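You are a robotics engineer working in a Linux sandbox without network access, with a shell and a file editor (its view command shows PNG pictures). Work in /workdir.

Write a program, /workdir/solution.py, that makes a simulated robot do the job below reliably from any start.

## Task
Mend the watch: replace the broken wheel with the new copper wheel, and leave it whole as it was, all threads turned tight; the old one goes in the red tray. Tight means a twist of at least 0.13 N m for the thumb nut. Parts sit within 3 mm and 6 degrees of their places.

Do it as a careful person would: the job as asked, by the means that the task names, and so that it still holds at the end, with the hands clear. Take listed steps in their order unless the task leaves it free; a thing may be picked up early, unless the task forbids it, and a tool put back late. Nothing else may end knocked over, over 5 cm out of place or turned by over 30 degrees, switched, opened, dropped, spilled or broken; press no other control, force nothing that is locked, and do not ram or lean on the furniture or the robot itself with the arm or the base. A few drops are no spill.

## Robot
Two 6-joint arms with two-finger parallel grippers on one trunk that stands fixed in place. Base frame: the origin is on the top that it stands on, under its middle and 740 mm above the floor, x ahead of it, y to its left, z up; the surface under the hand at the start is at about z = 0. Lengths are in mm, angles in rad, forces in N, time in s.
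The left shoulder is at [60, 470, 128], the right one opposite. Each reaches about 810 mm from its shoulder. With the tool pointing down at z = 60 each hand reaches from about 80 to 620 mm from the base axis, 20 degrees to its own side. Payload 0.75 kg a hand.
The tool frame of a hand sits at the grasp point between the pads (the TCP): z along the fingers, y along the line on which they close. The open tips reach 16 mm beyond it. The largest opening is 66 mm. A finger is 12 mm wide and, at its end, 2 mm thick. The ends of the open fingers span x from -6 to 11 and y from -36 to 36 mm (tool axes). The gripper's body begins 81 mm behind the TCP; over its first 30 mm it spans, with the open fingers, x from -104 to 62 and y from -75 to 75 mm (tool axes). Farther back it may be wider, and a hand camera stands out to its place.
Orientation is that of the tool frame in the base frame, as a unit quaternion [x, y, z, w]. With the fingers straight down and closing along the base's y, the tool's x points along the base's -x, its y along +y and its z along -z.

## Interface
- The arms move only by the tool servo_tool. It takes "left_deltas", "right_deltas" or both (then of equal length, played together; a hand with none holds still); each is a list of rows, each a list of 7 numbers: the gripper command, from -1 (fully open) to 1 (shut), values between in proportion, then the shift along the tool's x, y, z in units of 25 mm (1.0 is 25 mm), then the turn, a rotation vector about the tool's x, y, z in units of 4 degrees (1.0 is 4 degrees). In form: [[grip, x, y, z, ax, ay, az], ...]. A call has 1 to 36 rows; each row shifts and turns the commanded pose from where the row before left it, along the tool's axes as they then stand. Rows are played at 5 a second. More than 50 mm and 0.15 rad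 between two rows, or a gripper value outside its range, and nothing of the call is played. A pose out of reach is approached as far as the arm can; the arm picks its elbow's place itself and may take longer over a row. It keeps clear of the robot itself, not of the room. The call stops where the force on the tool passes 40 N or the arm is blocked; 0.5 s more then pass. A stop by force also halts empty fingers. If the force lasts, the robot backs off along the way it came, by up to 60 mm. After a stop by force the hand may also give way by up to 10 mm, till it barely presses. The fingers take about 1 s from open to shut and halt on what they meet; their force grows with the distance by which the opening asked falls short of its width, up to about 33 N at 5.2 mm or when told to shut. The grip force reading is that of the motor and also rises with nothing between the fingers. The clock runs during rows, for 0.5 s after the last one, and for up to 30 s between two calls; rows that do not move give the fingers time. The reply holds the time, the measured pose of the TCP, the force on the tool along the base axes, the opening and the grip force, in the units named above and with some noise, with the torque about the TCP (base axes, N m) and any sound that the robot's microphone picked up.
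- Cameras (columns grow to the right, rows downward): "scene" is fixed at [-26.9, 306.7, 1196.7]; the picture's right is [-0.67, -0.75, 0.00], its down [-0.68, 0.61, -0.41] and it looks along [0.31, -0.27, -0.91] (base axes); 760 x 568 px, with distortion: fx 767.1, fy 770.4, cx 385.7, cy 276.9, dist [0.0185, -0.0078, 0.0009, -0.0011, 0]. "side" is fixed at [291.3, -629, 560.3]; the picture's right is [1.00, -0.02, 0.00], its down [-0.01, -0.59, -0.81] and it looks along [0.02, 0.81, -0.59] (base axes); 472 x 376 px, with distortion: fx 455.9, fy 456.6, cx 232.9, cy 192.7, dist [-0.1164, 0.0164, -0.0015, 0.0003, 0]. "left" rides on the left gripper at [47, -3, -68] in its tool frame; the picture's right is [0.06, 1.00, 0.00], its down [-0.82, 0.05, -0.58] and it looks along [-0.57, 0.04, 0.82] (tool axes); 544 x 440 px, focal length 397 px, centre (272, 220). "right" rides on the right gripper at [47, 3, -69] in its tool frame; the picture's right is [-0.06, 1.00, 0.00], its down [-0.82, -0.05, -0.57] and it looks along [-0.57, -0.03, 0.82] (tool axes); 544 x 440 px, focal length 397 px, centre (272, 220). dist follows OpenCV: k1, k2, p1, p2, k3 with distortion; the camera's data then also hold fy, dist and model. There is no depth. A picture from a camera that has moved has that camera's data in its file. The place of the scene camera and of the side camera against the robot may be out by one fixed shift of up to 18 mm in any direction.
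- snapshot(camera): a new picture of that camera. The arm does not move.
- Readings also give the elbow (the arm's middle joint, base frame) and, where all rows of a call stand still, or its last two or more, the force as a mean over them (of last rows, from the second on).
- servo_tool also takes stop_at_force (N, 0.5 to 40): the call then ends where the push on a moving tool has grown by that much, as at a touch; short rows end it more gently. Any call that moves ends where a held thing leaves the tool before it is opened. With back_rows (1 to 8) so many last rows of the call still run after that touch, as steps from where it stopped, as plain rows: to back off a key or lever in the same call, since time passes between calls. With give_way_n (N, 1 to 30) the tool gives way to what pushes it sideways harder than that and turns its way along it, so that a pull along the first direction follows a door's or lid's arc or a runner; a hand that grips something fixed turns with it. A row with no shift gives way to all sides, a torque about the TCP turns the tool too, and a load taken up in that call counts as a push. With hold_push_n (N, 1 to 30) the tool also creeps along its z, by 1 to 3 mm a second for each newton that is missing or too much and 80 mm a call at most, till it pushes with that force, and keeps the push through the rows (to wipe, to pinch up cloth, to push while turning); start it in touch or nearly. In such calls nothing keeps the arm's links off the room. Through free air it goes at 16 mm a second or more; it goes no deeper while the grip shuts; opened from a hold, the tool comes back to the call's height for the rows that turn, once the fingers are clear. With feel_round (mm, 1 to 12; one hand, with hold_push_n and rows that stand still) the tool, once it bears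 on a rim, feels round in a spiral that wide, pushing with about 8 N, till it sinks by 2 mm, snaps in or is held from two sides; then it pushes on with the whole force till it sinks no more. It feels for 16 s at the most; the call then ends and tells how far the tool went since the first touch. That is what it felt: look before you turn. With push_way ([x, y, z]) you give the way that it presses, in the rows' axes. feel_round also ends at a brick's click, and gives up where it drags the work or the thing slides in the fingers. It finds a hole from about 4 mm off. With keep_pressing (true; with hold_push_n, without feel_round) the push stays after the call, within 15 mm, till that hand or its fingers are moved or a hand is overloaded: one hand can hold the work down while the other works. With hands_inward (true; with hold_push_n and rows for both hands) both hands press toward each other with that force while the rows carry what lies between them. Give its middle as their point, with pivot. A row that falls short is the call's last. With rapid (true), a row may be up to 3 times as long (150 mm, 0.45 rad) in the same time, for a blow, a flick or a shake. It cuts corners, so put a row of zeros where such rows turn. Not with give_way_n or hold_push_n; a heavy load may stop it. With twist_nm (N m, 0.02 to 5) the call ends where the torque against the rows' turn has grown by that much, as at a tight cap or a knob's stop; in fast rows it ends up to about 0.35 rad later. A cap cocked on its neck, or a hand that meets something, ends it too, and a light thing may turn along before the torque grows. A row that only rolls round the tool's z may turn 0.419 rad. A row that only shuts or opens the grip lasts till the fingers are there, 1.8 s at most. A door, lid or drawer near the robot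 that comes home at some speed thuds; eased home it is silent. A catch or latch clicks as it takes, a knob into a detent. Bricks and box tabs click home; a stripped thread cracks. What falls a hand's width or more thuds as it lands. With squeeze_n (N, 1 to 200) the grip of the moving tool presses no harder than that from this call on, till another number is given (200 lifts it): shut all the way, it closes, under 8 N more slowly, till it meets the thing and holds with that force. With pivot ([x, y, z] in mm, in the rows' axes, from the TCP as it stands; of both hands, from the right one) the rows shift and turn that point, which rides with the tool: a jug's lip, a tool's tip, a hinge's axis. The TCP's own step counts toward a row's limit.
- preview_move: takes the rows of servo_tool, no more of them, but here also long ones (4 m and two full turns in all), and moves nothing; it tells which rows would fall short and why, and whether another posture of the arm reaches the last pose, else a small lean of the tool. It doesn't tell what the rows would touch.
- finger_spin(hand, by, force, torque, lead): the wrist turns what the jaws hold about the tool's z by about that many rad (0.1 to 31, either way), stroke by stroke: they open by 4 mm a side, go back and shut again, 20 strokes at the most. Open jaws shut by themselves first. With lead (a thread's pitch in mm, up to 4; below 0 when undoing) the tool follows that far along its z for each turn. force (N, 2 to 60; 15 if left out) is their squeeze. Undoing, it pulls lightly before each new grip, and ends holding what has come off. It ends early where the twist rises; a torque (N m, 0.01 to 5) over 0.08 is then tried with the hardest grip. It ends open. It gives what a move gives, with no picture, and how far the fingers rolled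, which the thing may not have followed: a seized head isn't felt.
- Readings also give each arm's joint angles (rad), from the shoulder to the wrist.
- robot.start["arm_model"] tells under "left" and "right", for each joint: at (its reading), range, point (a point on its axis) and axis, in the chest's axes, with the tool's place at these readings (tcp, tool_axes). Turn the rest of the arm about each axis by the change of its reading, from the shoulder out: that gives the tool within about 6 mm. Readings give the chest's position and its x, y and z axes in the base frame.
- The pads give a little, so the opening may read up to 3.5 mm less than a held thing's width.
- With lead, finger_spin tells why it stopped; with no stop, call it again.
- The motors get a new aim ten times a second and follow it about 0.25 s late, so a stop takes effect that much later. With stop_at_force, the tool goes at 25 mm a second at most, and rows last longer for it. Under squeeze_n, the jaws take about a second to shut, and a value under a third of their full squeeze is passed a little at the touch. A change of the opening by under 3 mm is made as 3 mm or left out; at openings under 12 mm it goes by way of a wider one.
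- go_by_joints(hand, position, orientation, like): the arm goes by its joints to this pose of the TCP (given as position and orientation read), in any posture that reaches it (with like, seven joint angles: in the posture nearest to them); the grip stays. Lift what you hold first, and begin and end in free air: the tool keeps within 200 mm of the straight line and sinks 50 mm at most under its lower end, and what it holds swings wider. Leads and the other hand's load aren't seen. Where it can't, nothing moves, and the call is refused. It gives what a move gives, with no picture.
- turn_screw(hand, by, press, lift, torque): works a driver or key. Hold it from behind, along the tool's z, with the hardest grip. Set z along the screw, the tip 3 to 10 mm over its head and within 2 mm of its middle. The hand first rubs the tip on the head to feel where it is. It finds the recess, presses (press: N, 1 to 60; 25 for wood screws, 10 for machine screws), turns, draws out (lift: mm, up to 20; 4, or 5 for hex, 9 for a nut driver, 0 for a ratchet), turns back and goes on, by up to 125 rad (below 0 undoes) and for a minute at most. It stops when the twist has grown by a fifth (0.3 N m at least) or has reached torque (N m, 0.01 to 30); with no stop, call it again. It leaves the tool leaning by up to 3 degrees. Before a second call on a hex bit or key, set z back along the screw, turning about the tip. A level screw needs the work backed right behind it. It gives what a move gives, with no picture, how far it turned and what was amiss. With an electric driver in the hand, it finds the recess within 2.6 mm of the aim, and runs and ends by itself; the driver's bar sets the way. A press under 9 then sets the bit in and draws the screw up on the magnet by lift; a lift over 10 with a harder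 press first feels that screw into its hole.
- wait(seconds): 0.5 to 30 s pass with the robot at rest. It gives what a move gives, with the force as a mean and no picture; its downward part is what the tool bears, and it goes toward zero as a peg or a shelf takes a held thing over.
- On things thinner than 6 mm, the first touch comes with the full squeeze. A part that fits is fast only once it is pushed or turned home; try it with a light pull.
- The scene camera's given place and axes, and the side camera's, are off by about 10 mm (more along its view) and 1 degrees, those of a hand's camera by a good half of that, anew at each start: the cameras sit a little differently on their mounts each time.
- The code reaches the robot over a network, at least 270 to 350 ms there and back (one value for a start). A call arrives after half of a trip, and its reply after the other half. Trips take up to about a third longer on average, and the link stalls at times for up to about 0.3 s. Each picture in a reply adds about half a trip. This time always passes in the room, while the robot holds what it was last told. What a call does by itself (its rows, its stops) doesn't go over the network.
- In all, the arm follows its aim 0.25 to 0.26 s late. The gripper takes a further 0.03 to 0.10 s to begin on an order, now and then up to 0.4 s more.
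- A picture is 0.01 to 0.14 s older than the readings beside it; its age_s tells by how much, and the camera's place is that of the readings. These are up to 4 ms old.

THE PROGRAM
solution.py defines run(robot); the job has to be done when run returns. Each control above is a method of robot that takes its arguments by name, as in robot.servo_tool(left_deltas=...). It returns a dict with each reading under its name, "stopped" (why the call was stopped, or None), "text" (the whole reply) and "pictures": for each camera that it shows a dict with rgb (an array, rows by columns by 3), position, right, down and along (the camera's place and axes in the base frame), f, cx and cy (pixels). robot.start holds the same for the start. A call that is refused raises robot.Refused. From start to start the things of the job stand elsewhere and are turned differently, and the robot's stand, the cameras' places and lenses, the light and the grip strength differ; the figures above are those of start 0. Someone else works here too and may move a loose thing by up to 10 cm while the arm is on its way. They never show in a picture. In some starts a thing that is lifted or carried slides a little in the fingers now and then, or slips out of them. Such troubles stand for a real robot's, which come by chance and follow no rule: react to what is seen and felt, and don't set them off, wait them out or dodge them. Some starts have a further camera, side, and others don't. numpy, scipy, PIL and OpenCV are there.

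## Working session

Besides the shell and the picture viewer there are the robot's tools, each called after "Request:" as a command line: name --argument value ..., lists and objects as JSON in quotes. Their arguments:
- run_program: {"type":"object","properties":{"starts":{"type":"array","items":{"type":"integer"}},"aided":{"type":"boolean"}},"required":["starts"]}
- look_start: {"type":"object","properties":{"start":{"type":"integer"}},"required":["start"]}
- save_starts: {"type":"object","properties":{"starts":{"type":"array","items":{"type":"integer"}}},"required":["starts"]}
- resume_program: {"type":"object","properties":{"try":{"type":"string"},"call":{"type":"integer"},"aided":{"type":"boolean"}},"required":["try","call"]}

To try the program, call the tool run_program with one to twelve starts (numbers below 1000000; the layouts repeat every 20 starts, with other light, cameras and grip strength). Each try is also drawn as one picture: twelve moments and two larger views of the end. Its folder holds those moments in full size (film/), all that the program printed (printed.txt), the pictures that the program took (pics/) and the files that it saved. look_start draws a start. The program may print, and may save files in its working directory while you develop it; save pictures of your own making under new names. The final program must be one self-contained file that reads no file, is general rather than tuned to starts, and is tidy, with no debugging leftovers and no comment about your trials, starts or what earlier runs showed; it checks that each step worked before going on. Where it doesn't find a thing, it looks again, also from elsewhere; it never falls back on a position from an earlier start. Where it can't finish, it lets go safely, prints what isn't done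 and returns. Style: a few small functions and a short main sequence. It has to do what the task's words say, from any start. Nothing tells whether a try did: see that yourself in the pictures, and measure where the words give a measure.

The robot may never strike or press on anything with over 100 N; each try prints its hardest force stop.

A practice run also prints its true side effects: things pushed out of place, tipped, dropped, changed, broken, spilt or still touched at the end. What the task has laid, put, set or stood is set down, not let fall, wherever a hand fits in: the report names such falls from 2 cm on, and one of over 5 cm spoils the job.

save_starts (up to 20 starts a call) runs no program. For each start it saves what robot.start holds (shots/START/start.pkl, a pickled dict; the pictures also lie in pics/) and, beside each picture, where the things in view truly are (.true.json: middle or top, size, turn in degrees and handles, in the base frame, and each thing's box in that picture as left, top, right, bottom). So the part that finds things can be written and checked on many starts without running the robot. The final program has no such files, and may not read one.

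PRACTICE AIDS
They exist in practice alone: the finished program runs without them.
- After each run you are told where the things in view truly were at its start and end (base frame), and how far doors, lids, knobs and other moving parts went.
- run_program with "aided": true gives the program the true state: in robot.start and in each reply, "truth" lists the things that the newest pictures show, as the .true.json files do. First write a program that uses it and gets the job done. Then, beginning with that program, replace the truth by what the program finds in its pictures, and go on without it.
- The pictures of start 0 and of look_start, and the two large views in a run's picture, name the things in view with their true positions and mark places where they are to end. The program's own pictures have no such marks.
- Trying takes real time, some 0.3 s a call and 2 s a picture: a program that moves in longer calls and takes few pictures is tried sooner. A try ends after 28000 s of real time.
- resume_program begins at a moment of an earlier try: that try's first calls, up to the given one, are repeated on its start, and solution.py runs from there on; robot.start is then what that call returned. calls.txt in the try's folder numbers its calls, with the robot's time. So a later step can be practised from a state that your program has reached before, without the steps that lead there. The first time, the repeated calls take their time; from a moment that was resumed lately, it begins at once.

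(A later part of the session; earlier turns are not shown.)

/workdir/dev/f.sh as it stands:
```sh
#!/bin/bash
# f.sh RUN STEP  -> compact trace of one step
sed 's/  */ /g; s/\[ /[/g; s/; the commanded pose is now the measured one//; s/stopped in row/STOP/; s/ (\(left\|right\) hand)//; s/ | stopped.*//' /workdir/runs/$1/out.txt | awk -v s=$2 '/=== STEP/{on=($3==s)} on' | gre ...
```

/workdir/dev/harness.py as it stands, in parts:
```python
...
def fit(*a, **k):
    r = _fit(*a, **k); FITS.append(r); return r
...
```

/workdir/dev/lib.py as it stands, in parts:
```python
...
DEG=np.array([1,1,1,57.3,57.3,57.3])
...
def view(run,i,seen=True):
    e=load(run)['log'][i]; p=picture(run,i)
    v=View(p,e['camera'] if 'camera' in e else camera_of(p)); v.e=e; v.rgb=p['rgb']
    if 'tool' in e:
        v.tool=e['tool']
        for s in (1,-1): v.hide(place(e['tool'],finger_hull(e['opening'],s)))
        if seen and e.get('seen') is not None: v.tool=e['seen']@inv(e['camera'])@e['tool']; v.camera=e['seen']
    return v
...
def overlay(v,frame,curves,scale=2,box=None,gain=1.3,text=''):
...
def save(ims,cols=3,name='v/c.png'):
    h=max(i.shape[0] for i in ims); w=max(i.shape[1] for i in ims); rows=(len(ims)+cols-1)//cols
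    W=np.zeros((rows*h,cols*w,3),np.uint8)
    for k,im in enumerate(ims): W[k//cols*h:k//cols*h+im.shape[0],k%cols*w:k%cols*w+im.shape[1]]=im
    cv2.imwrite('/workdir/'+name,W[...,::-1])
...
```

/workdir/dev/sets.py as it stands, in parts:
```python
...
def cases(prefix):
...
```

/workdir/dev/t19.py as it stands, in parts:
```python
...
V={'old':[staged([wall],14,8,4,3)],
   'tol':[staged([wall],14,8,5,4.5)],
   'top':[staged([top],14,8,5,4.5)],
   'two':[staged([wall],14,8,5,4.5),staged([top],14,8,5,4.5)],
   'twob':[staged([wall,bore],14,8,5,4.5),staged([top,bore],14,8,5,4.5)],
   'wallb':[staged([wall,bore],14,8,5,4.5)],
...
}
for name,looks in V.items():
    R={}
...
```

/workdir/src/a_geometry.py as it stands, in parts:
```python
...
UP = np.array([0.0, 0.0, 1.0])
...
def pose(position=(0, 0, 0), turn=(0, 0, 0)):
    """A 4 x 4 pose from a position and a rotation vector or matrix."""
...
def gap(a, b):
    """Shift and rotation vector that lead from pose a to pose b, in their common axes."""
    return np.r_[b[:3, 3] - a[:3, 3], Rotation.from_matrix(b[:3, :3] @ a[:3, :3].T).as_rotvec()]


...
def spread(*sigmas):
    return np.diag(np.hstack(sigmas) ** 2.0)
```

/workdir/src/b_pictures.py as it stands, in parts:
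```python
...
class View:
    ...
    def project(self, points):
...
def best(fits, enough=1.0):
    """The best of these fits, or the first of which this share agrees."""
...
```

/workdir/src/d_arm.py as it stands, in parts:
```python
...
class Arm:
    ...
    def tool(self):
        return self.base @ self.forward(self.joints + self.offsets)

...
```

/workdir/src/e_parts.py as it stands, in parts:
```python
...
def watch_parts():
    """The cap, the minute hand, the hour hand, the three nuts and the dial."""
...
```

```bash
cd /workdir; python3 - <<'EOF'
s=open('dev/t19.py').read()
s=s[:s.index('for name,looks')]+'''
looks=V['two']; ims=[]; rng=np.random.default_rng(1); Z=[]
for c in C:
    if c['grp']=='gauge': continue
    v=c['v']
    D=spread(5,5,3,.015,.015,.15) if c['kind']=='find' else spread(.8,.8,3,.015,.015,.08); g=pose(rng.normal(size=3)*([1,1,1] if c['kind']=='find' else [.4,.4,.5]))@c['pose']
    F=[fit(v,s,g,D) for s in looks]; f=best(F); e=gap(c['pose'],f.pose)[:3]
    if c['grp']=='watch': Z.append((F.index(f) if 0 else int(f is F[1]),e[2],c['kind']=='check',c['true'][2,3]))
    if f.share<.8 or abs(e[2])>(1.8 if c['grp']=='watch' else 4):
        print(c['run'],c['i'],c['kind'],c['grp'],c['tag'],[(round(x.share,2),round(x.pose[2,3],1)) for x in F],e,'dist %.0f'%norm(v.camera[:3,3]-c['pose'][:3,3]))
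        p=v.project(f.pose[:3,3]+5*UP); ims.append(overlay(v,f.pose,looks[int(f is F[1])][0][0],2,[*p,60],text='%s %d'%(c['run'][-3:],c['i'])))
Z=np.array(Z)
for k in (0,1):
  for ch in (0,1):
    z=Z[(Z[:,0]==k)&(Z[:,2]==ch),1]; print(k,ch,len(z),np.percentile(z,[0,10,50,90,100]))
save(ims[:30],6)
'''
open('dev/t20.py','w').write(s)
EOF
python3 dev/t20.py
```

```text
022_start106 647 find watch observe<hover<search [(np.float64(0.85), np.float64(37.6)), (np.float64(0.86), np.float64(48.8))] [-2.74  4.64 10.8 ] dist 164
022_start106 651 find watch observe<hover<search [(np.float64(0.87), np.float64(37.7)), (np.float64(0.89), np.float64(49.0))] [-2.79  4.69 10.96] dist 166
022_start109 148 find watch observe<hover<inspect [(np.float64(0.91), np.float64(40.1)), (np.float64(0.95), np.float64(43.1))] [ 2.17 -1.56  3.1 ] dist 143
022_start109 382 find table observe<hover<search [(np.float64(0.36), np.float64(5.0)), (np.float64(0.41), np.float64(-3.9))] [ 1.3  -1.91 -3.85] dist 121
022_start118 632 find table observe<hover<search [(np.float64(0.64), np.float64(-5.7)), (np.float64(0.25), np.float64(-7.4))] [-2.65  0.12 -5.71] dist 120
022_start118 775 find table observe<hover<search [(np.float64(0.59), np.float64(-6.5)), (np.float64(0.19), np.float64(-5.1))] [-2.14 -0.11 -6.45] dist 121
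022_start118 820 find table observe<hover<search [(np.float64(0.57), np.float64(-7.2)), (np.float64(0.23), np.float64(-5.6))] [-1.23  0.82 -7.19] dist 121
022_start118 845 find table observe<hover<search [(np.float64(0.42), np.float64(3.0)), (np.float64(0.26), np.float64(-5.7))] [-3.92 -0.24  3.01] dist 122
022_start118 890 find table observe<hover<search [(np.float64(0.63), np.float64(-7.3)), (np.float64(0.27), np.float64(-3.4))] [-1.46  0.87 -7.26] dist 121
021_start1 142 find watch observe<hover<inspect [(np.float64(0.91), np.float64(40.3)), (np.float64(0.92), np.float64(42.7))] [ 1.09 -0.26  2.73] dist 150
0 0 25 [-1.3  -0.57 -0.27  0.24  0.34]
0 1 38 [-0.59 -0.33  0.12  0.59  0.89]
1 0 41 [-1.07 -0.44  0.18  1.7  10.96]
1 1 39 [-0.77 -0.57 -0.05  0.62  1.66]
```

View /workdir/v/c.png

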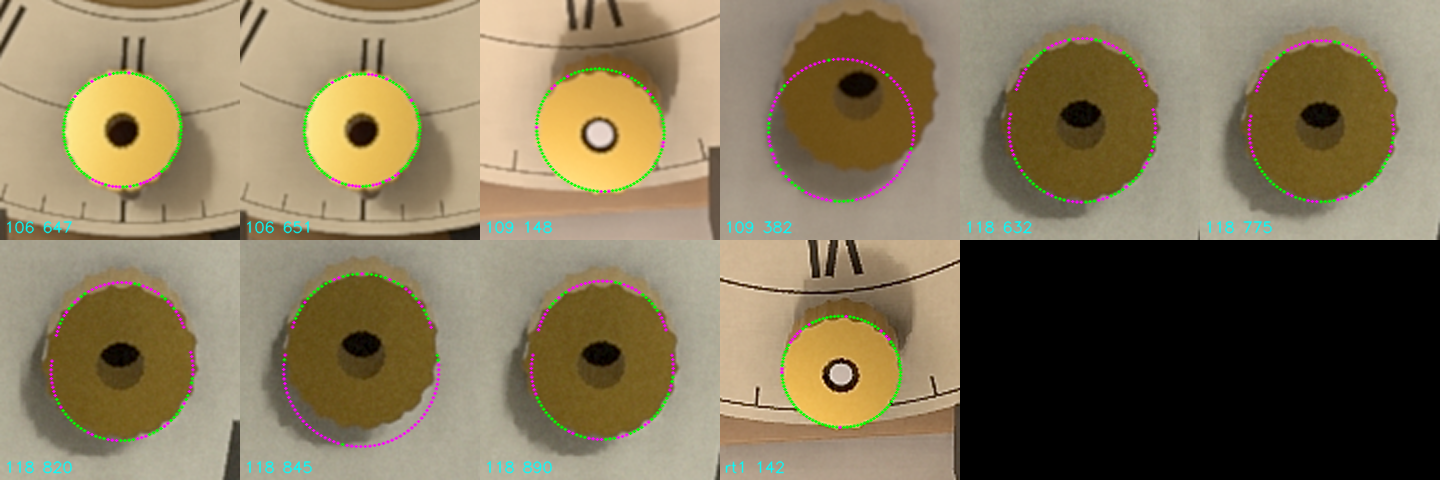

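```bash
cd /workdir; dev/f.sh 022_start108 15 175 | grep -v 'go<' | sed -n '12,200p' | grep -v 'glide<settle' | cut -c1-170 | head -90
```

```text
 = gauge True fits 1 best 0.95/99 held [2.5 0. 1.6 0.5 -0.9 0.4] at [-178.6 -42.2 7.9] h-1.8 l0.8
 > insert left 
 #643 l t1545 glide<insert [1.4 0.7 76.2] y0 l1.3 c [2. -2. 17.] F [4. -5. 1.] Tz -0.04 o 18.0 
 = gauge True fits 1 best 0.90/94 held [2.9 -0.1 1.1 0.5 -0.9 0.3] at [-1.5 0.7 75.2] h-0.1 l0.3
 sight True fits 1 best 0.99/154 moved [0.1 0.1 -1. ] [0.1 0. 0.1]
 #650 l t1563 glide<line_up [1.9 2.1 64.3] y0 l1.8 c [2. -4. 22.] F [10. -14. 1.] Tz 0.01 o 17.6 
 #653 l t1572 glide<line_up [2.9 -0.7 71.3] y-0 l1.2 c [2. -3. 15.] F [6. -8. 1.] Tz -0.05 o 17.6 
 #655 l t1578 glide<line_up [2.7 0.3 68.7] y0 l1.6 c [2. -3. 18.] F [-3. 5. -4.] Tz 0.02 o 17.5 
 lined up: miss [-0.1 0.1 -3.3 0.4 0.4 -0. ] bias [0.6 -0.8] target [2.9 0. 72.1] sag [0.5 18.5 10.6 -0. -0.3 0.8] fr [2.6 13.6 6.4 1.5 2.8 1.7]
 > lower left 17.0
 #656 l t1581 glide<lower [3.4 0.3 58.8] y0 l1.1 c [2. -3. 18.] F [0. -1. -1.] Tz 0.0 o 17.5 
 #657 l t1584 glide<lower [3.6 0.1 58.5] y0 l0.8 c [2. -4. 4.] F [1. -1. 12.] Tz -0.01 o 17.5 
 #658 l t1587 glide<lower [3.6 0.1 58.5] y0 l0.5 c [2. -4. 0.] F [-10. 15. 7.] Tz 0.06 o 17.5 
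 = lower False 
 #659 l t1591 glide<insert [3.6 0.7 76.6] y0 l1.2 c [1. -2. 16.] F [6. -8. 2.] Tz -0.01 o 17.5 
 = gauge True fits 11 best 0.55/57 held [3. -0. 1.5 0.5 2.4 -1.9] at [0.6 0.7 75.2] h2.0 l3.4
 sight True fits 1 best 0.96/150 moved [0.2 -0.3 -0.2] [-0. -0. 0.]
 #666 l t1609 glide<line_up [2.4 0.7 69.7] y-2 l2.3 c [2. -3. 16.] F [1. -1. -1.] Tz 0.02 o 17.5 
 #672 l t1626 glide<line_up [2.8 -0. 70.5] y-2 l2.2 c [2. -3. 17.] F [3. -4. -0.] Tz -0.01 o 17.5 
 lined up: miss [-0.1 -0. -2.1 0.3 0.3 -0. ] bias [0.4 -0.5] target [2.9 -0.1 72.6] sag [0.3 17.9 12.8 0.5 -1.6 0.3] fr [2.7 13.5 4.2 1.7 3. 1.6]
 > lower left 17.0
 #673 l t1629 glide<lower [3.1 0.1 59.7] y-2 l2.4 c [2. -3. 18.] F [1. -2. -2.] Tz 0.02 o 17.5 
 #674 l t1632 glide<lower [3.6 -0.4 58.6] y-2 l2.8 c [2. -3. 5.] F [-4. 7. 6.] Tz 0.02 o 17.5 
 #675 l t1636 glide<lower [3.6 -0.4 58.5] y-2 l2.9 c [2. -3. 1.] F [-9. 12. 9.] Tz 0.05 o 17.5 
 = lower False 
 #676 l t1639 glide<insert [3. 0.1 78.4] y-2 l2.5 c [2. -2. 15.] F [-3. 4. -3.] Tz -0.02 o 17.5 
 = gauge True fits 11 best 0.58/59 held [2.8 -0.1 1.5 0.6 -0.4 -6.6] at [0.2 0.2 76.8] h4.6 l2.8
 sight True fits 1 best 0.95/148 moved [-0.1 0.7 0.2] [-0. -0. -0.2]
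 #681 l t1651 glide<line_up [2.8 -0. 71.9] y-7 l0.8 c [2. -3. 15.] F [4. -7. 3.] Tz 0.0 o 17.5 
 lined up: miss [-0.1 0.2 -0.5 0.1 -0. 0.1] bias [0.1 -0.2] target [2.8 -0.3 72.4] sag [0.5 16.1 13.9 0.4 -1.9 0.8] fr [2.7 13.9 3.5 1.7 2.4 1.7]
 > lower left 17.0
 #682 l t1654 glide<lower [3.2 -0.7 62.2] y-7 l0.8 c [2. -2. 14.] F [-1. 3. -0.] Tz 0.02 o 17.5 
 #683 l t1657 glide<lower [3.7 -0.2 58.5] y-7 l0.4 c [2. -3. 4.] F [3. -3. 14.] Tz -0.01 o 17.5 
 #684 l t1660 glide<lower [3.7 -0.1 58.5] y-7 l0.2 c [2. -3. 0.] F [-8. 14. 8.] Tz 0.02 o 17.4 
 = lower False 
 #685 l t1664 glide<insert [1.8 0. 79. ] y-7 l0.8 c [3. -2. 14.] F [-6. 7. -4.] Tz 0.01 o 17.4 
 = gauge True fits 11 best 0.60/61 held [3.1 -0. 1.4 0.4 3. -2.5] at [-1.2 0.4 77.6] h-4.2 l3.4
 sight True fits 1 best 0.96/156 moved [-0.1 0. 0.1] [-0. -0. -0.]
 #689 l t1673 glide<line_up [3.2 -0.8 72.3] y-3 l2.9 c [2. -2. 15.] F [0. -2. -1.] Tz 0.01 o 17.4 
 #691 l t1679 glide<line_up [2.1 0.9 70.8] y-3 l2.9 c [3. -3. 16.] F [-2. 2. -3.] Tz 0.03 o 17.4 
 #697 l t1696 glide<line_up [3.2 -0.8 74.4] y-3 l3.0 c [3. -3. 13.] F [-4. 6. -2.] Tz -0.04 o 17.4 
 lined up: miss [0.2 -0.6 1.8 -0.1 0. 0. ] bias [0.3 0.2] target [3. -0.1 72.6] sag [0.1 12.9 22.4 0.8 -3.7 0.2] fr [2.6 13.8 4.5 1.9 1.9 1.7]
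 > lower left 17.0
 #698 l t1699 glide<lower [4. 0.7 62.4] y-3 l2.9 c [2. -5. 15.] F [1. -1. -0.] Tz -0.04 o 17.4 
 #699 l t1703 glide<lower [3.5 0.2 58.7] y-3 l3.1 c [3. -4. 5.] F [-4. 7. 8.] Tz 0.01 o 17.4 
 #700 l t1706 glide<lower [3.6 0.2 58.5] y-3 l3.4 c [3. -5. 1.] F [-7. 10. 10.] Tz -0.01 o 17.3 
 = lower False 
 #701 l t1709 glide<lift [4. -0.4 80.1] y-2 l3.7 c [2. -3. 11.] F [-2. 5. -1.] Tz -0.04 o 17.3 
 !! TROUBLE the minute hand does not go on
> let_go
 > set_down left [-180. -40. 0.]
 = gauge True fits 11 best 0.51/53 held [3. 0. 1.8 0.4 5.4 -1.8] at [-178.3 -46.5 32.6] h1.2 l5.2
 #707 l t1720 glide<set_down [-176.3 -43. 10.5] y-0 l0.2 c [1. -4. 12.] F [2. -5. 1.] Tz -0.05 o 17.3 
 #708 l t1723 glide<set_down [-176.2 -43. 1.5] y-0 l0.4 c [1. -4. 10.] F [-2. 8. -1.] Tz 0.01 o 17.3 
 > release left
 #709 l t1724 release<set_down [-175.7 -45.5 3.9] y-0 l0.8 c [2. -4. 11.] F [-2. 7. -2.] Tz 0.07 o 17.3 
 #710 l t1726 set_fingers<release [-174.9 -45.1 4.2] y-1 l0.8 c [1. -5. 11.] F [-1. 6. -2.] Tz 0.07 o 31.4 
 #711 l t1729 glide<release [-173.7 -48.8 26.1] y-1 l1.1 c [1. -2. 14.] F [2. -5. -0.] Tz 0.01 o 31.4 
> put_on minute hand
 > take minute hand left
 > locate minute hand left
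 find minute hand True fits 49 best 0.95/114 [-178. -45.5 -2.1] h-17.0 l0.9 TRUE [-179.9 -45.7 0. ] h-17 tilt0
 find minute hand True fits 1 best 0.95/114 [-178.5 -45.8 -1.7] h-16.9 l1.0 TRUE [-179.9 -45.7 0. ] h-17 tilt0
 > grasp left minute hand
 #722 l t1747 set_fingers<grasp [-175.8 -47. 0.7] y-17 l0.2 c [1. -5. 14.] F [0. -2. -0.] Tz 0.04 o 18.0 
 #723 l t1750 glide<lift [-175.2 -47.3 11.4] y-17 l0.2 c [1. -5. 13.] F [1. -0. -1.] Tz 0.04 o 18.0 
 = gauge True fits 1 best 0.98/102 held [2.8 0. 2.1 0.3 -0.8 -0.8] at [-177.9 -46.5 9.4] h-16.2 l1.0
 > insert left 
 #729 l t1761 glide<insert [4.3 -0.5 77.5] y-1 l0.8 c [0. -2. 17.] F [-3. 4. -2.] Tz -0.02 o 18.0 
 = gauge True fits 1 best 0.92/96 held [3.2 -0. 1.5 0.3 -0.7 -0.9] at [1.1 -0.5 76. ] h-0.3 l0.2
 sight True fits 1 best 1.00/155 moved [-0. -0.1 -0.1] [-0. 0. -0.]
 #734 l t1773 glide<line_up [4.1 -0.2 73.4] y-1 l0.6 c [1. -2. 15.] F [-6. 7. -3.] Tz 0.05 o 18.0 
 #738 l t1784 glide<line_up [2.4 -0.4 71.2] y-1 l0.7 c [2. -1. 16.] F [-3. 4. -4.] Tz 0.03 o 18.0 
 #741 l t1793 glide<line_up [4. -0.6 72.6] y-1 l0.5 c [1. -1. 15.] F [-4. 7. -3.] Tz 0.04 o 18.0 
 #744 l t1802 glide<line_up [2.2 0.9 69.8] y-1 l0.9 c [2. -2. 17.] F [7. -9. 1.] Tz -0.03 o 18.0 
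 #749 l t1817 glide<line_up [4. -0.7 71.6] y-1 l0.7 c [1. -1. 17.] F [-4. 6. -3.] Tz 0.0 o 18.0 
 lined up: miss [0.7 -0.7 -0.9 0. -0.1 -0. ] bias [-0.3 0.6] target [3.3 -0. 72.5] sag [0.3 22.6 5.6 -1.6 2.8 -1. ] fr [2.4 13.7 6. 2.3 3. 2.1]
 > lower left 17.0
 #750 l t1820 glide<lower [2.8 -0.1 60.7] y-1 l0.7 c [2. -2. 17.] F [6. -8. 0.] Tz -0.01 o 18.0 
 #751 l t1823 glide<lower [3.8 0.3 51.7] y-1 l0.5 c [1. -2. 12.] F [8. -10. 4.] Tz 0.01 o 18.0 
 = lower True 
 > release left
 #752 l t1824 release<put_on [3.9 0.3 53. ] y-1 l0.5 c [2. -3. 14.] F [-6. 10. -3.] Tz 0.03 o 18.0 
 #753 l t1826 set_fingers<release [4.1 0.2 53.1] y-1 l0.5 c [1. -3. 14.] F [-2. 2. -0.] Tz -0.05 o 31.0 
 #754 l t1829 glide<release [4.4 -0.8 76.9] y-1 l0.4 c [1. -1. 14.] F [8. -10. 2.] Tz -0.01 o 31.0 
 > check left minute hand 
 sight True fits 1 best 0.95/223 moved [0. 0.1 0.1] [-0. -0. 0.1]
 = check fits 2 best 0.95/223 [0.3 0.4 50.5] h0.1 l0.5 TRUE [0. 0. 51.] h0 tilt0
```

```bash
cd /workdir; cat > dev/t21.py <<'EOF'
exec(open('/workdir/dev/lib.py').read()); exec(open('/workdir/dev/sets.py').read())
C=[c for c in cases('022') if c['name']=='minute hand' and c['kind']=='gauge' and c['share']<.8]
m=watch_parts()[1]; ims=[]
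for c in C[:9]:
    v=view(c['run'],c['i'],False); P=v.tool@v.e['held']
    ax=np.kron(np.eye(2),v.tool[:3,:3]); D=ax@spread(2,.4,1.2,.01,.03,.06)@ax.T
    f=fit(v,m.stages,P,D,c['pose'])
    print(c['run'],c['i'],c['share'],f.share,f.count,gap(P,f.pose)*DEG)
    ims.append(overlay(v,f.pose,m.stages[0][0],1.5,[272,150,160],text='%s %d'%(c['run'][-3:],c['i'])))
save(ims,3)
EOF
python3 dev/t21.py
```

```text
022_start103 632 0.54 0.941747572815534 97 [-0.37  0.01  0.29  0.03  0.86 10.26]
022_start108 660 0.55 0.5145631067961165 53 [-0.12 -0.03 -0.02  0.01  0.01 -0.34]
022_start108 677 0.58 0.5339805825242718 55 [ 0.18 -0.05 -0.07 -0.22 -2.6   4.38]
022_start108 686 0.6 0.5196078431372549 53 [-0.19  0.01  0.83 -0.33 -3.49 -3.29]
022_start108 706 0.51 0.47058823529411764 48 [ 0.27  0.03 -0.15  0.03 -2.37 -0.31]
```

View /workdir/v/c.png

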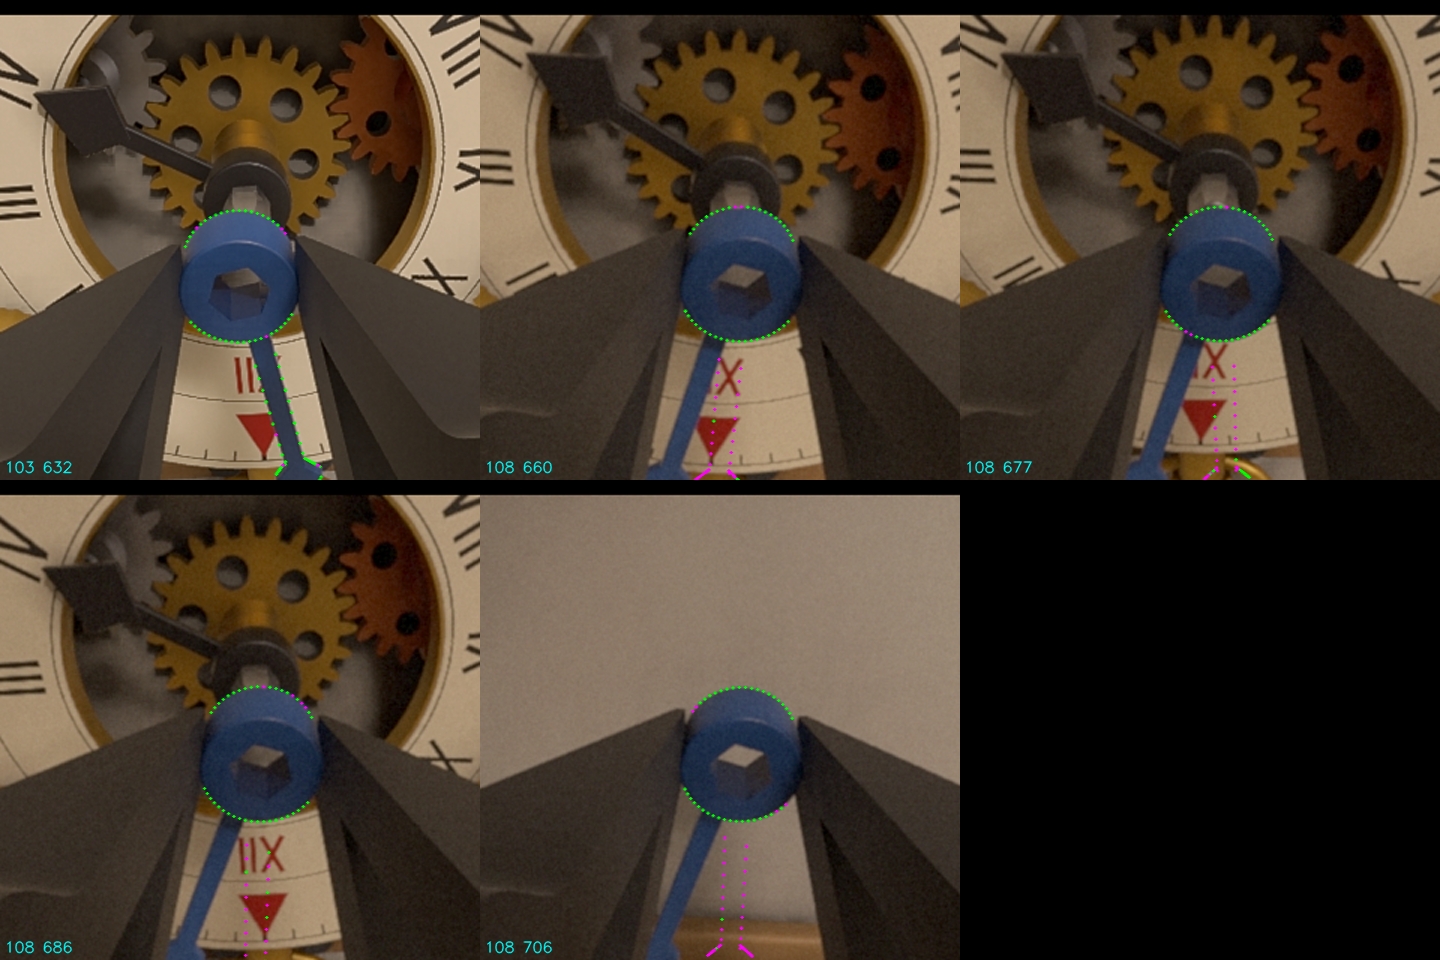

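```bash
cd /workdir; dev/f.sh 022_start108 15 175 | grep -E '#6(4[0-9]|5[0-9])' | cut -c1-130; echo; dev/f.sh 022_start103 15 175 | sed -n '/> insert/,/> release/p' | cut -c1-130 | head -40; echo;  grep -n -B12 -A12 'TROUBLE' runs/022_start118/out.txt | sed 's/  */ /g' | cut -c1-150 | head -40
```

```text
 #640 l t1540 go<travel [4.7 2.9 104.2] y1 l0.6 c [-1. -4. 8.] F [-9. 14. -4.] Tz 0.01 o 18.0 
 #642 l t1542 go<travel [4.4 1.2 93.7] y0 l0.6 c [-1. -3. 8.] F [3. -5. 3.] Tz 0.02 o 18.0 
 #643 l t1545 glide<insert [1.4 0.7 76.2] y0 l1.3 c [2. -2. 17.] F [4. -5. 1.] Tz -0.04 o 18.0 
 #645 l t1549 glide<settle [2.8 1.2 76.5] y-0 l1.2 c [1. -3. 16.] F [3. -5. 1.] Tz -0.02 o 18.0 
 #646 l t1552 glide<settle [4.1 -0.8 76.6] y0 l1.0 c [-0. -1. 15.] F [2. -2. -0.] Tz 0.01 o 18.0 
 #647 l t1554 glide<settle [1.8 -0.3 78.8] y0 l1.0 c [2. -1. 13.] F [-7. 9. -2.] Tz 0.02 o 18.0 
 #648 l t1557 glide<settle [1.6 0.6 77.8] y0 l1.1 c [2. -2. 15.] F [4. -5. 1.] Tz -0.04 o 18.0 
 #649 l t1560 glide<settle [3.2 0.6 79. ] y0 l0.9 c [1. -2. 14.] F [4. -5. 1.] Tz 0.02 o 17.6 
 #650 l t1563 glide<line_up [1.9 2.1 64.3] y0 l1.8 c [2. -4. 22.] F [10. -14. 1.] Tz 0.01 o 17.6 
 #651 l t1566 glide<settle [2.2 1. 74.2] y0 l1.2 c [2. -3. 18.] F [9. -12. 1.] Tz -0.01 o 17.6 
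 #652 l t1569 glide<settle [2.9 0.2 80.1] y-0 l0.9 c [1. -2. 13.] F [-3. 3. -1.] Tz 0.04 o 17.6 
 #653 l t1572 glide<line_up [2.9 -0.7 71.3] y-0 l1.2 c [2. -3. 15.] F [6. -8. 1.] Tz -0.05 o 17.6 
 #654 l t1575 glide<settle [2.6 0.3 77.2] y-0 l1.2 c [2. -2. 15.] F [3. -3. -1.] Tz 0.01 o 17.5 
 #655 l t1578 glide<line_up [2.7 0.3 68.7] y0 l1.6 c [2. -3. 18.] F [-3. 5. -4.] Tz 0.02 o 17.5 
 #656 l t1581 glide<lower [3.4 0.3 58.8] y0 l1.1 c [2. -3. 18.] F [0. -1. -1.] Tz 0.0 o 17.5 
 #657 l t1584 glide<lower [3.6 0.1 58.5] y0 l0.8 c [2. -4. 4.] F [1. -1. 12.] Tz -0.01 o 17.5 
 #658 l t1587 glide<lower [3.6 0.1 58.5] y0 l0.5 c [2. -4. 0.] F [-10. 15. 7.] Tz 0.06 o 17.5 
 #659 l t1591 glide<insert [3.6 0.7 76.6] y0 l1.2 c [1. -2. 16.] F [6. -8. 2.] Tz -0.01 o 17.5 

 > insert right 
 #627 r t1543 go<rise [-179.2 -42.1 92.3] y1 l1.3 c [1. 4. 14.] F [-0. 0. -5.] Tz 0.05 o 18.0 
 #628 r t1545 go<travel [1.7 -0.3 102. ] y-1 l0.5 c [2. 2. 8.] F [-7. -10. -3.] Tz -0.03 o 17.7 
 #630 r t1548 go<travel [2.6 2. 98.1] y-1 l0.3 c [1. 0. 3.] F [0. 0. 4.] Tz -0.01 o 17.7 
 #631 r t1551 glide<insert [2.6 -0.4 80.1] y-1 l0.8 c [1. 2. 12.] F [-2. -4. -2.] Tz 0.0 o 17.7 
 = gauge True fits 11 best 0.54/57 held [3.1 -0. 3.2 -0.6 3.6 -7.4] at [-0.6 -0.4 77. ] h6.6 l4.2
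 sight True fits 1 best 0.96/174 moved [-0.1 -0.1 -0.3] [-0.1 0. 0. ]
 #633 r t1554 glide<settle [2.3 -0.1 78.7] y-8 l3.7 c [2. 2. 13.] F [1. 4. -1.] Tz 0.02 o 17.7 
 #634 r t1557 glide<line_up [2.1 -1.8 73.3] y-8 l3.4 c [2. 3. 14.] F [-3. -5. -3.] Tz 0.01 o 17.7 
 #635 r t1560 glide<settle [3.2 -0.3 81.9] y-8 l3.6 c [1. 2. 11.] F [-4. -6. -2.] Tz 0.03 o 17.7 
 #636 r t1563 glide<line_up [2.6 -1.2 74.7] y-8 l3.6 c [2. 4. 12.] F [-4. -6. -2.] Tz 0.01 o 17.7 
 #637 r t1566 glide<settle [3. -0.2 80. ] y-8 l3.6 c [1. 2. 13.] F [1. 1. -1.] Tz -0.01 o 17.7 
 #638 r t1569 glide<line_up [3.8 0.8 74.2] y-8 l3.7 c [1. 2. 13.] F [1. 1. -1.] Tz -0.05 o 17.7 
 #639 r t1572 glide<settle [2.7 0.5 80. ] y-8 l3.6 c [1. 1. 13.] F [3. 5. 2.] Tz 0.02 o 17.7 
 #640 r t1575 glide<settle [3.5 -0.9 79.1] y-8 l3.7 c [1. 2. 13.] F [-0. -1. -2.] Tz 0.02 o 17.7 
 #641 r t1578 glide<settle [2.1 -1. 79. ] y-8 l3.4 c [2. 2. 13.] F [3. 4. -0.] Tz -0.02 o 17.7 
 #642 r t1581 glide<settle [3.5 -0.6 78. ] y-8 l3.7 c [1. 2. 13.] F [5. 7. 1.] Tz -0.04 o 17.7 
 #643 r t1584 glide<line_up [1.7 -0. 74.4] y-7 l3.5 c [2. 2. 13.] F [3. 4. -1.] Tz 0.05 o 17.7 
 #644 r t1587 glide<settle [2.3 -2. 79.1] y-8 l3.6 c [2. 3. 14.] F [-4. -5. -3.] Tz -0.02 o 17.7 
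 #645 r t1590 glide<settle [3.1 -0.8 79.5] y-8 l3.6 c [1. 3. 13.] F [-2. -3. -2.] Tz 0.0 o 17.7 
 #646 r t1592 glide<line_up [4.2 0.9 74.4] y-8 l3.7 c [1. 2. 13.] F [5. 7. 1.] Tz 0.01 o 17.7 
 lined up: miss [1.3 1.3 0. 0. -0. 0.2] bias [-0. -0.4] target [2.9 -0.3 74.4] sag [0.4 20.7 8.8 -0.8 -1.1 0.2] fr [2.3 13.9 5.2 2
 > lower right 17.0
 #647 r t1595 glide<lower [2.6 0.9 63.9] y-8 l3.6 c [2. 1. 13.] F [-0. 1. -1.] Tz 0.05 o 17.7 
 #648 r t1599 glide<lower [3.6 2.6 63.6] y-8 l4.1 c [1. -0. -0.] F [0. 1. 13.] Tz -0.02 o 17.7 
 #649 r t1602 glide<lower [3.7 2.7 63.4] y-8 l4.7 c [1. 0. -4.] F [0. -0. 17.] Tz -0.02 o 17.7 
 = lower False 
 #650 r t1605 glide<insert [3.4 0.1 80.3] y-8 l3.6 c [1. 2. 13.] F [0. 0. -1.] Tz 0.0 o 17.7 
 = gauge True fits 1 best 0.93/94 held [3.3 -0.2 2.9 -0.4 3.9 -12.5] at [0.3 0.3 77.2] h4.7 l0.5
 sight True fits 1 best 0.92/157 moved [0.2 0.1 -0. ] [-0. -0. -0.1]
 #652 r t1609 glide<settle [2.5 1.3 79.8] y-13 l3.9 c [2. 0. 13.] F [2. 3. -0.] Tz 0.03 o 17.7 
 #653 r t1611 glide<settle [2.5 -0.5 79. ] y-13 l3.8 c [2. 2. 14.] F [-2. -3. -3.] Tz -0.01 o 17.7 
 #654 r t1614 glide<line_up [2.8 -0.4 74.1] y-13 l3.8 c [2. 2. 13.] F [1. 2. -1.] Tz 0.0 o 17.7 
 lined up: miss [-0.2 0.1 0. -0. 0.1 -0.3] bias [0.1 -0.1] target [3. -0.5 74.1] sag [-0.4 21.8 8.3 -1.6 -2.2 0.4] fr [2.2 14.1 5.
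 > lower right 17.0
 #655 r t1617 glide<lower [3. -0.5 63.9] y-13 l3.9 c [2. 2. 14.] F [0. 1. -1.] Tz -0.02 o 17.7 
 #656 r t1621 glide<lower [3.8 -0.1 53.2] y-13 l3.9 c [1. 2. 10.] F [-0. -1. 3.] Tz 0.01 o 17.4 
 = lower True 
 > release right

294- #194 r t488 roll<regrip [ 36.5 -62.2 49.7] y-111 l2.2 c [ 1. 2. 12.] F [-6. -8. -1.] Tz 0.01 o 33.5 
295- #195 r t491 glide<settle [ 35.4 -62.6 44.9] y-111 l2.1 c [ 2. 2. 19.] F [11. 13. 1.] Tz 0.0 o 33.5 
296- #196 r t494 glide<settle [ 35.3 -64.4 48.3] y-111 l1.7 c [ 2. 4. 16.] F [-6. -8. -3.] Tz -0.02 o 33.5 
297- #197 r t499 roll<stroke [ 35.5 -63.1 48.3] y-134 l2.1 c [ 2. 2. 17.] F [ 3. 5. -3.] Tz -0.01 o 19.5 
298- #198 r t503 roll<regrip [ 37.1 -61.4 55.1] y-111 l2.6 c [ 0. 1. 10.] F [4. 6. 2.] Tz -0.02 o 33.5 
299- #199 r t506 glide<settle [ 36.4 -63. 48.6] y-111 l2.0 c [ 1. 3. 16.] F [5. 8. 1.] Tz 0.0 o 33.5 
300- #200 r t511 roll<stroke [ 35.8 -63.1 48.4] y-135 l1.8 c [ 2. 3. 18.] F [-5. -7. -3.] Tz 0.02 o 19.8 
301- #201 PIC right observe<unscrew<take
302- > gauge right 
303- = gauge True fits 1 best 0.83/64 held [ 0.1 -0.1 2.7 1.9 -1. -134.6] at [ 35.9 -62.9 45.7] h-0.1 l0.1
304- sight False fits 25 best 0.58/38 moved [0. 0. 0.] [0. 0. 0.]
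305- sight False fits 169 best 0.46/31 moved [0. 0. 0.] [0. 0. 0.]
306: !! TROUBLE the watch is not where it was
307-> let_go
308- > release right
309- #202 r t514 release<free_hand [ 36.6 -61.9 51.4] y-135 l2.2 c [ 1. 2. 14.] F [6. 9. 2.] Tz -0.01 o 19.8 
310- #203 r t516 set_fingers<release [ 36.7 -61.9 51. ] y-135 l2.2 c [ 1. 2. 14.] F [ 8. 10. 3.] Tz 0.02 o 33.8 
311- #204 r t519 glide<release [ 37. -61.5 73.9] y-134 l2.6 c [ 1. 2. 16.] F [ 1. 1. -1.] Tz -0.05 o 33.8 
312- #205 r t521 go<rise [ 36.3 -62.1 105.5] y-134 l3.1 c [1. 2. 9.] F [-11. -14. -4.] Tz -0.01 o 33.8 
313-> take_off thumb nut
314- > take thumb nut
315- > locate thumb nut 
316- #206 r t529 go<travel [ 36.8 -61.1 98.7] y-38 l2.1 c [-1. 0. 15.] F [2. 4. 1.] Tz -0.01 o 33.8 
317- #207 r t531 go<travel [ 36.4 -61.2 97.9] y-60 l1.9 c [-0. 0. 16.] F [-3. -4. -2.] Tz 0.06 o 33.8 
318- #208 r t532 anchor<travel [ 36.5 -61.8 95.6] y-60 l1.7 c [-0. 1. 18.] F [10. 14. 2.] Tz 0.03 o 33.8 
--
692- #456 l t1009 go<use [-49.5 415.2 190. ] y0 l0.3 c [6. 0. 4.] F [-6. 1. -4.] Tz 0.0 o 34.5 
693- #457 r t1013 go<travel [-195.8 -130.5 194. ] y-1 l0.4 c [0. 3. 6.] F [-3. -9. -5.] Tz 0.02 o 66.0 
694- #458 r t1014 anchor<travel [-195.8 -130.2 193.7] y-1 l0.4 c [0. 3. 6.] F [-2. -8. -3.] Tz 0.01 o 66.0 
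695- #459 PIC right overviews<guesses<locate
696- #460 r t1018 go<use [ -50.2 -527.8 191.2] y-1 l0.2 c [ 3. -1. 4.] F [-5. 0. -3.] Tz -0.02 o 66.0 
697- #461 l t1021 go<travel [-36.4 217.4 191.3] y0 l0.3 c [ 3. -2. 5.] F [-5. 3. -3.] Tz -0.01 o 34.5 
698- #462 l t1022 anchor<travel [-35.5 217. 191.2] y0 l0.3 c [ 3. -2. 5.] F [-5. 4. -3.] Tz 0.03 o 34.5 
699- #463 PIC left overviews<guesses<locate
700- #464 l t1024 go<use [-43. 415.8 189.2] y0 l0.3 c [-1. -0. 5.] F [5. 1. 1.] Tz -0.01 o 34.5 
701- #465 r t1027 go<travel [ -39.2 -329. 191.4] y-1 l0.5 c [3. 0. 6.] F [-6. -5. -5.] Tz -0.02 o 66.0 
702- #466 r t1028 anchor<travel [ -39.1 -329. 191.6] y-1 l0.4 c [3. 0. 6.] F [-5. -4. -3.] Tz -0.03 o 66.0 
703- #467 PIC right overviews<guesses<locate
704: !! TROUBLE the thumb nut is not to be seen
705-> let_go
```

```bash
cd /workdir; dev/f.sh 022_start107 7 220 | head -48; python3 dev/sheet.py runs/022_start107 | tr ' ' '\n' | grep -E '^2[1-5][0-9]:'
```

```text
=== STEP 7 take_off dial at call 206 cpu 5
> take_off dial
 > take dial
 > locate dial 
 #206 l t516 go<rise [130.1 181.7 91.5] y1 l0.3 c [3. -2. 17.] F [0. -0. -4.] Tz 0.03 o 65.6 
 #207 l t518 go<travel [-0.1 63. 95.2] y-0 l0.3 c [0. -2. 13.] F [0. -1. -4.] Tz 0.0 o 65.6 
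 #209 l t520 go<travel [0.3 61.4 79.8] y0 l0.9 c [0. -2. 3.] F [0. -2. 3.] Tz 0.0 o 65.6 
 sight True fits 1 best 0.99/207 moved [1.2 -0.7 -0.3] [0.1 0.1 -0.3]
 find dial True fits 1 best 0.99/207 [0.1 -0. 31.8] h-0.0 l0.2 TRUE [0. 0. 32.] h0 tilt0
 > grasp left dial
 #211 l t525 glide<settle [2.3 62.5 46.1] y-0 l0.1 c [2. -3. 8.] F [-2. 2. -0.] Tz -0.02 o 65.6 
 #212 l t528 glide<settle [1.9 63.3 35. ] y-0 l0.1 c [3. -4. 9.] F [-4. 5. -2.] Tz 0.01 o 65.6 
 #213 l t530 set_fingers<grasp [2.6 61.9 35.6] y0 l0.3 c [2. -3. 8.] F [-3. 3. 0.] Tz 0.03 o 44.7 
 #214 l t533 glide<lift [2.4 61.7 55.9] y-0 l0.2 c [2. -3. 12.] F [-0. 0. -3.] Tz -0.01 o 44.7 
 = gauge True fits 1 best 0.94/134 held [1.9 -62.2 4.1 0. -0.2 0.1] at [0.4 -0.5 52. ] h-0.2 l0.2
 > set_down left [0. 216. 0.]
 #216 l t535 go<rise [1.2 62.8 90.5] y-0 l0.8 c [3. -4. 17.] F [-0. -0. -6.] Tz 0.02 o 44.7 
 #217 l t537 go<travel [3. 147.5 95.6] y0 l0.3 c [3. 133. 8.] F [1. -2. 0.] Tz 0.03 o 0.0 STOP 4: the held thing left the tool
 !! TROUBLE the dial slipped out of the fingers
> let_go
> take_off dial
 > take dial
 > locate dial 
 #219 l t540 go<travel [-15. 146.6 86.2] y0 l0.2 c [1. -1. 10.] F [6. -7. -0.] Tz -0.09 o 60.5 
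 find dial False fits 97 best 0.11/24 [1.5 85.3 0. ] h0.2 l0.0 TRUE [-3. 18. 7.] h-2 tilt18
 #221 l t543 go<travel [-15.3 146.8 86.2] y0 l0.1 c [1. -1. 10.] F [5. -6. 0.] Tz 0.03 o 66.0 
 find dial False fits 97 best 0.12/29 [1.5 85.3 0. ] h0.2 l0.0 TRUE [-3. 18. 7.] h-2 tilt18
 #223 l t547 go<use [10.4 411.9 190.2] y0 l0.1 c [3. -0. 6.] F [-0. -0. -4.] Tz -0.01 o 66.0 
 #225 l t551 go<travel [-80.8 176.2 98.1] y0 l0.3 c [3. -5. 6.] F [-2. 5. -1.] Tz -0.06 o 66.0 
 #227 l t553 go<travel [-77.2 171.3 82. ] y0 l1.1 c [-0. -0. 1.] F [1. 0. 4.] Tz 0.02 o 66.0 
 find dial False fits 25 best 0.07/28 [-65.9 111.5 0. ] h0.2 l0.0 TRUE [-3. 18. 7.] h-2 tilt18
 #229 l t556 go<rise [-76.6 170.9 93.4] y0 l0.5 c [1. -2. 11.] F [1. -1. -6.] Tz 0.02 o 66.0 
 #230 l t558 go<travel [-136.1 211.6 186.3] y-0 l0.1 c [-1. -1. 9.] F [1. -2. -4.] Tz -0.04 o 66.0 
 #233 l t562 go<use [9.5 410.4 191.9] y-0 l0.2 c [4. 1. 4.] F [-4. -0. -2.] Tz 0.04 o 66.0 
 #234 r t564 go<travel [-146.2 -332.7 188.1] y-1 l0.4 c [1. 2. 5.] F [-1. -5. -2.] Tz 0.0 o 66.0 
 #237 r t568 go<use [-3.6 -532.2 187. ] y-1 l0.7 c [5. -1. 6.] F [-6. 1. -2.] Tz -0.02 o 66.0 
 #238 l t572 go<travel [-136.5 13.6 192.3] y-0 l0.4 c [-0. -3. 7.] F [-2. 8. -3.] Tz 0.02 o 66.0 
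 #241 l t577 go<travel [72.3 199.4 103.8] y1 l0.6 c [4. -1. 2.] F [-2. 1. 1.] Tz 0.03 o 66.0 
 #243 l t580 go<travel [75.7 198.7 82.9] y0 l0.8 c [1. -1. 3.] F [0. -0. 4.] Tz 0.04 o 66.0 
 find dial False fits 1 best 0.00/0 [87.5 137.5 0. ] h0.2 l0.0 TRUE [-3. 18. 7.] h-2 tilt18
 #245 l t582 go<rise [74.6 200.5 90.6] y-0 l0.2 c [3. -4. 16.] F [2. -1. -5.] Tz 0.01 o 66.0 
 #246 l t584 go<use [13.9 411.7 188.3] y-0 l0.4 c [-1. 0. 8.] F [5. -1. -0.] Tz 0.01 o 66.0 
 #247 r t588 go<travel [-142.5 -132.6 192. ] y-1 l0.3 c [-0. 2. 6.] F [-2. -8. -4.] Tz -0.01 o 66.0 
 #250 r t593 go<use [-4.9 -532.6 187.8] y-1 l0.3 c [7. -0. 5.] F [-4. 2. -1.] Tz -0.02 o 66.0 
 #251 l t596 go<travel [20.8 213.5 193.4] y0 l0.5 c [2. -2. 4.] F [-6. 4. -4.] Tz -0.01 o 66.0 
 #254 l t600 go<use [13.6 411.4 191.4] y0 l0.1 c [-1. 1. 5.] F [6. -1. 2.] Tz 0.02 o 66.0 
 #255 r t602 go<travel [12.3 -335.8 190. ] y-1 l0.0 c [2. 3. 5.] F [-5. -5. -3.] Tz 0.04 o 66.0 
 !! TROUBLE the dial is not to be seen
210:observe<hover<inspect
215:take<take_off<attempt
220:observe<hover<search
222:observe<hover<search
224:overviews<guesses<locate
228:observe<hover<search
232:overviews<guesses<locate
236:overviews<guesses<locate
240:overviews<guesses<locate
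244:observe<hover<search
249:overviews<guesses<locate
253:overviews<guesses<locate
257:overviews<guesses<locate
```

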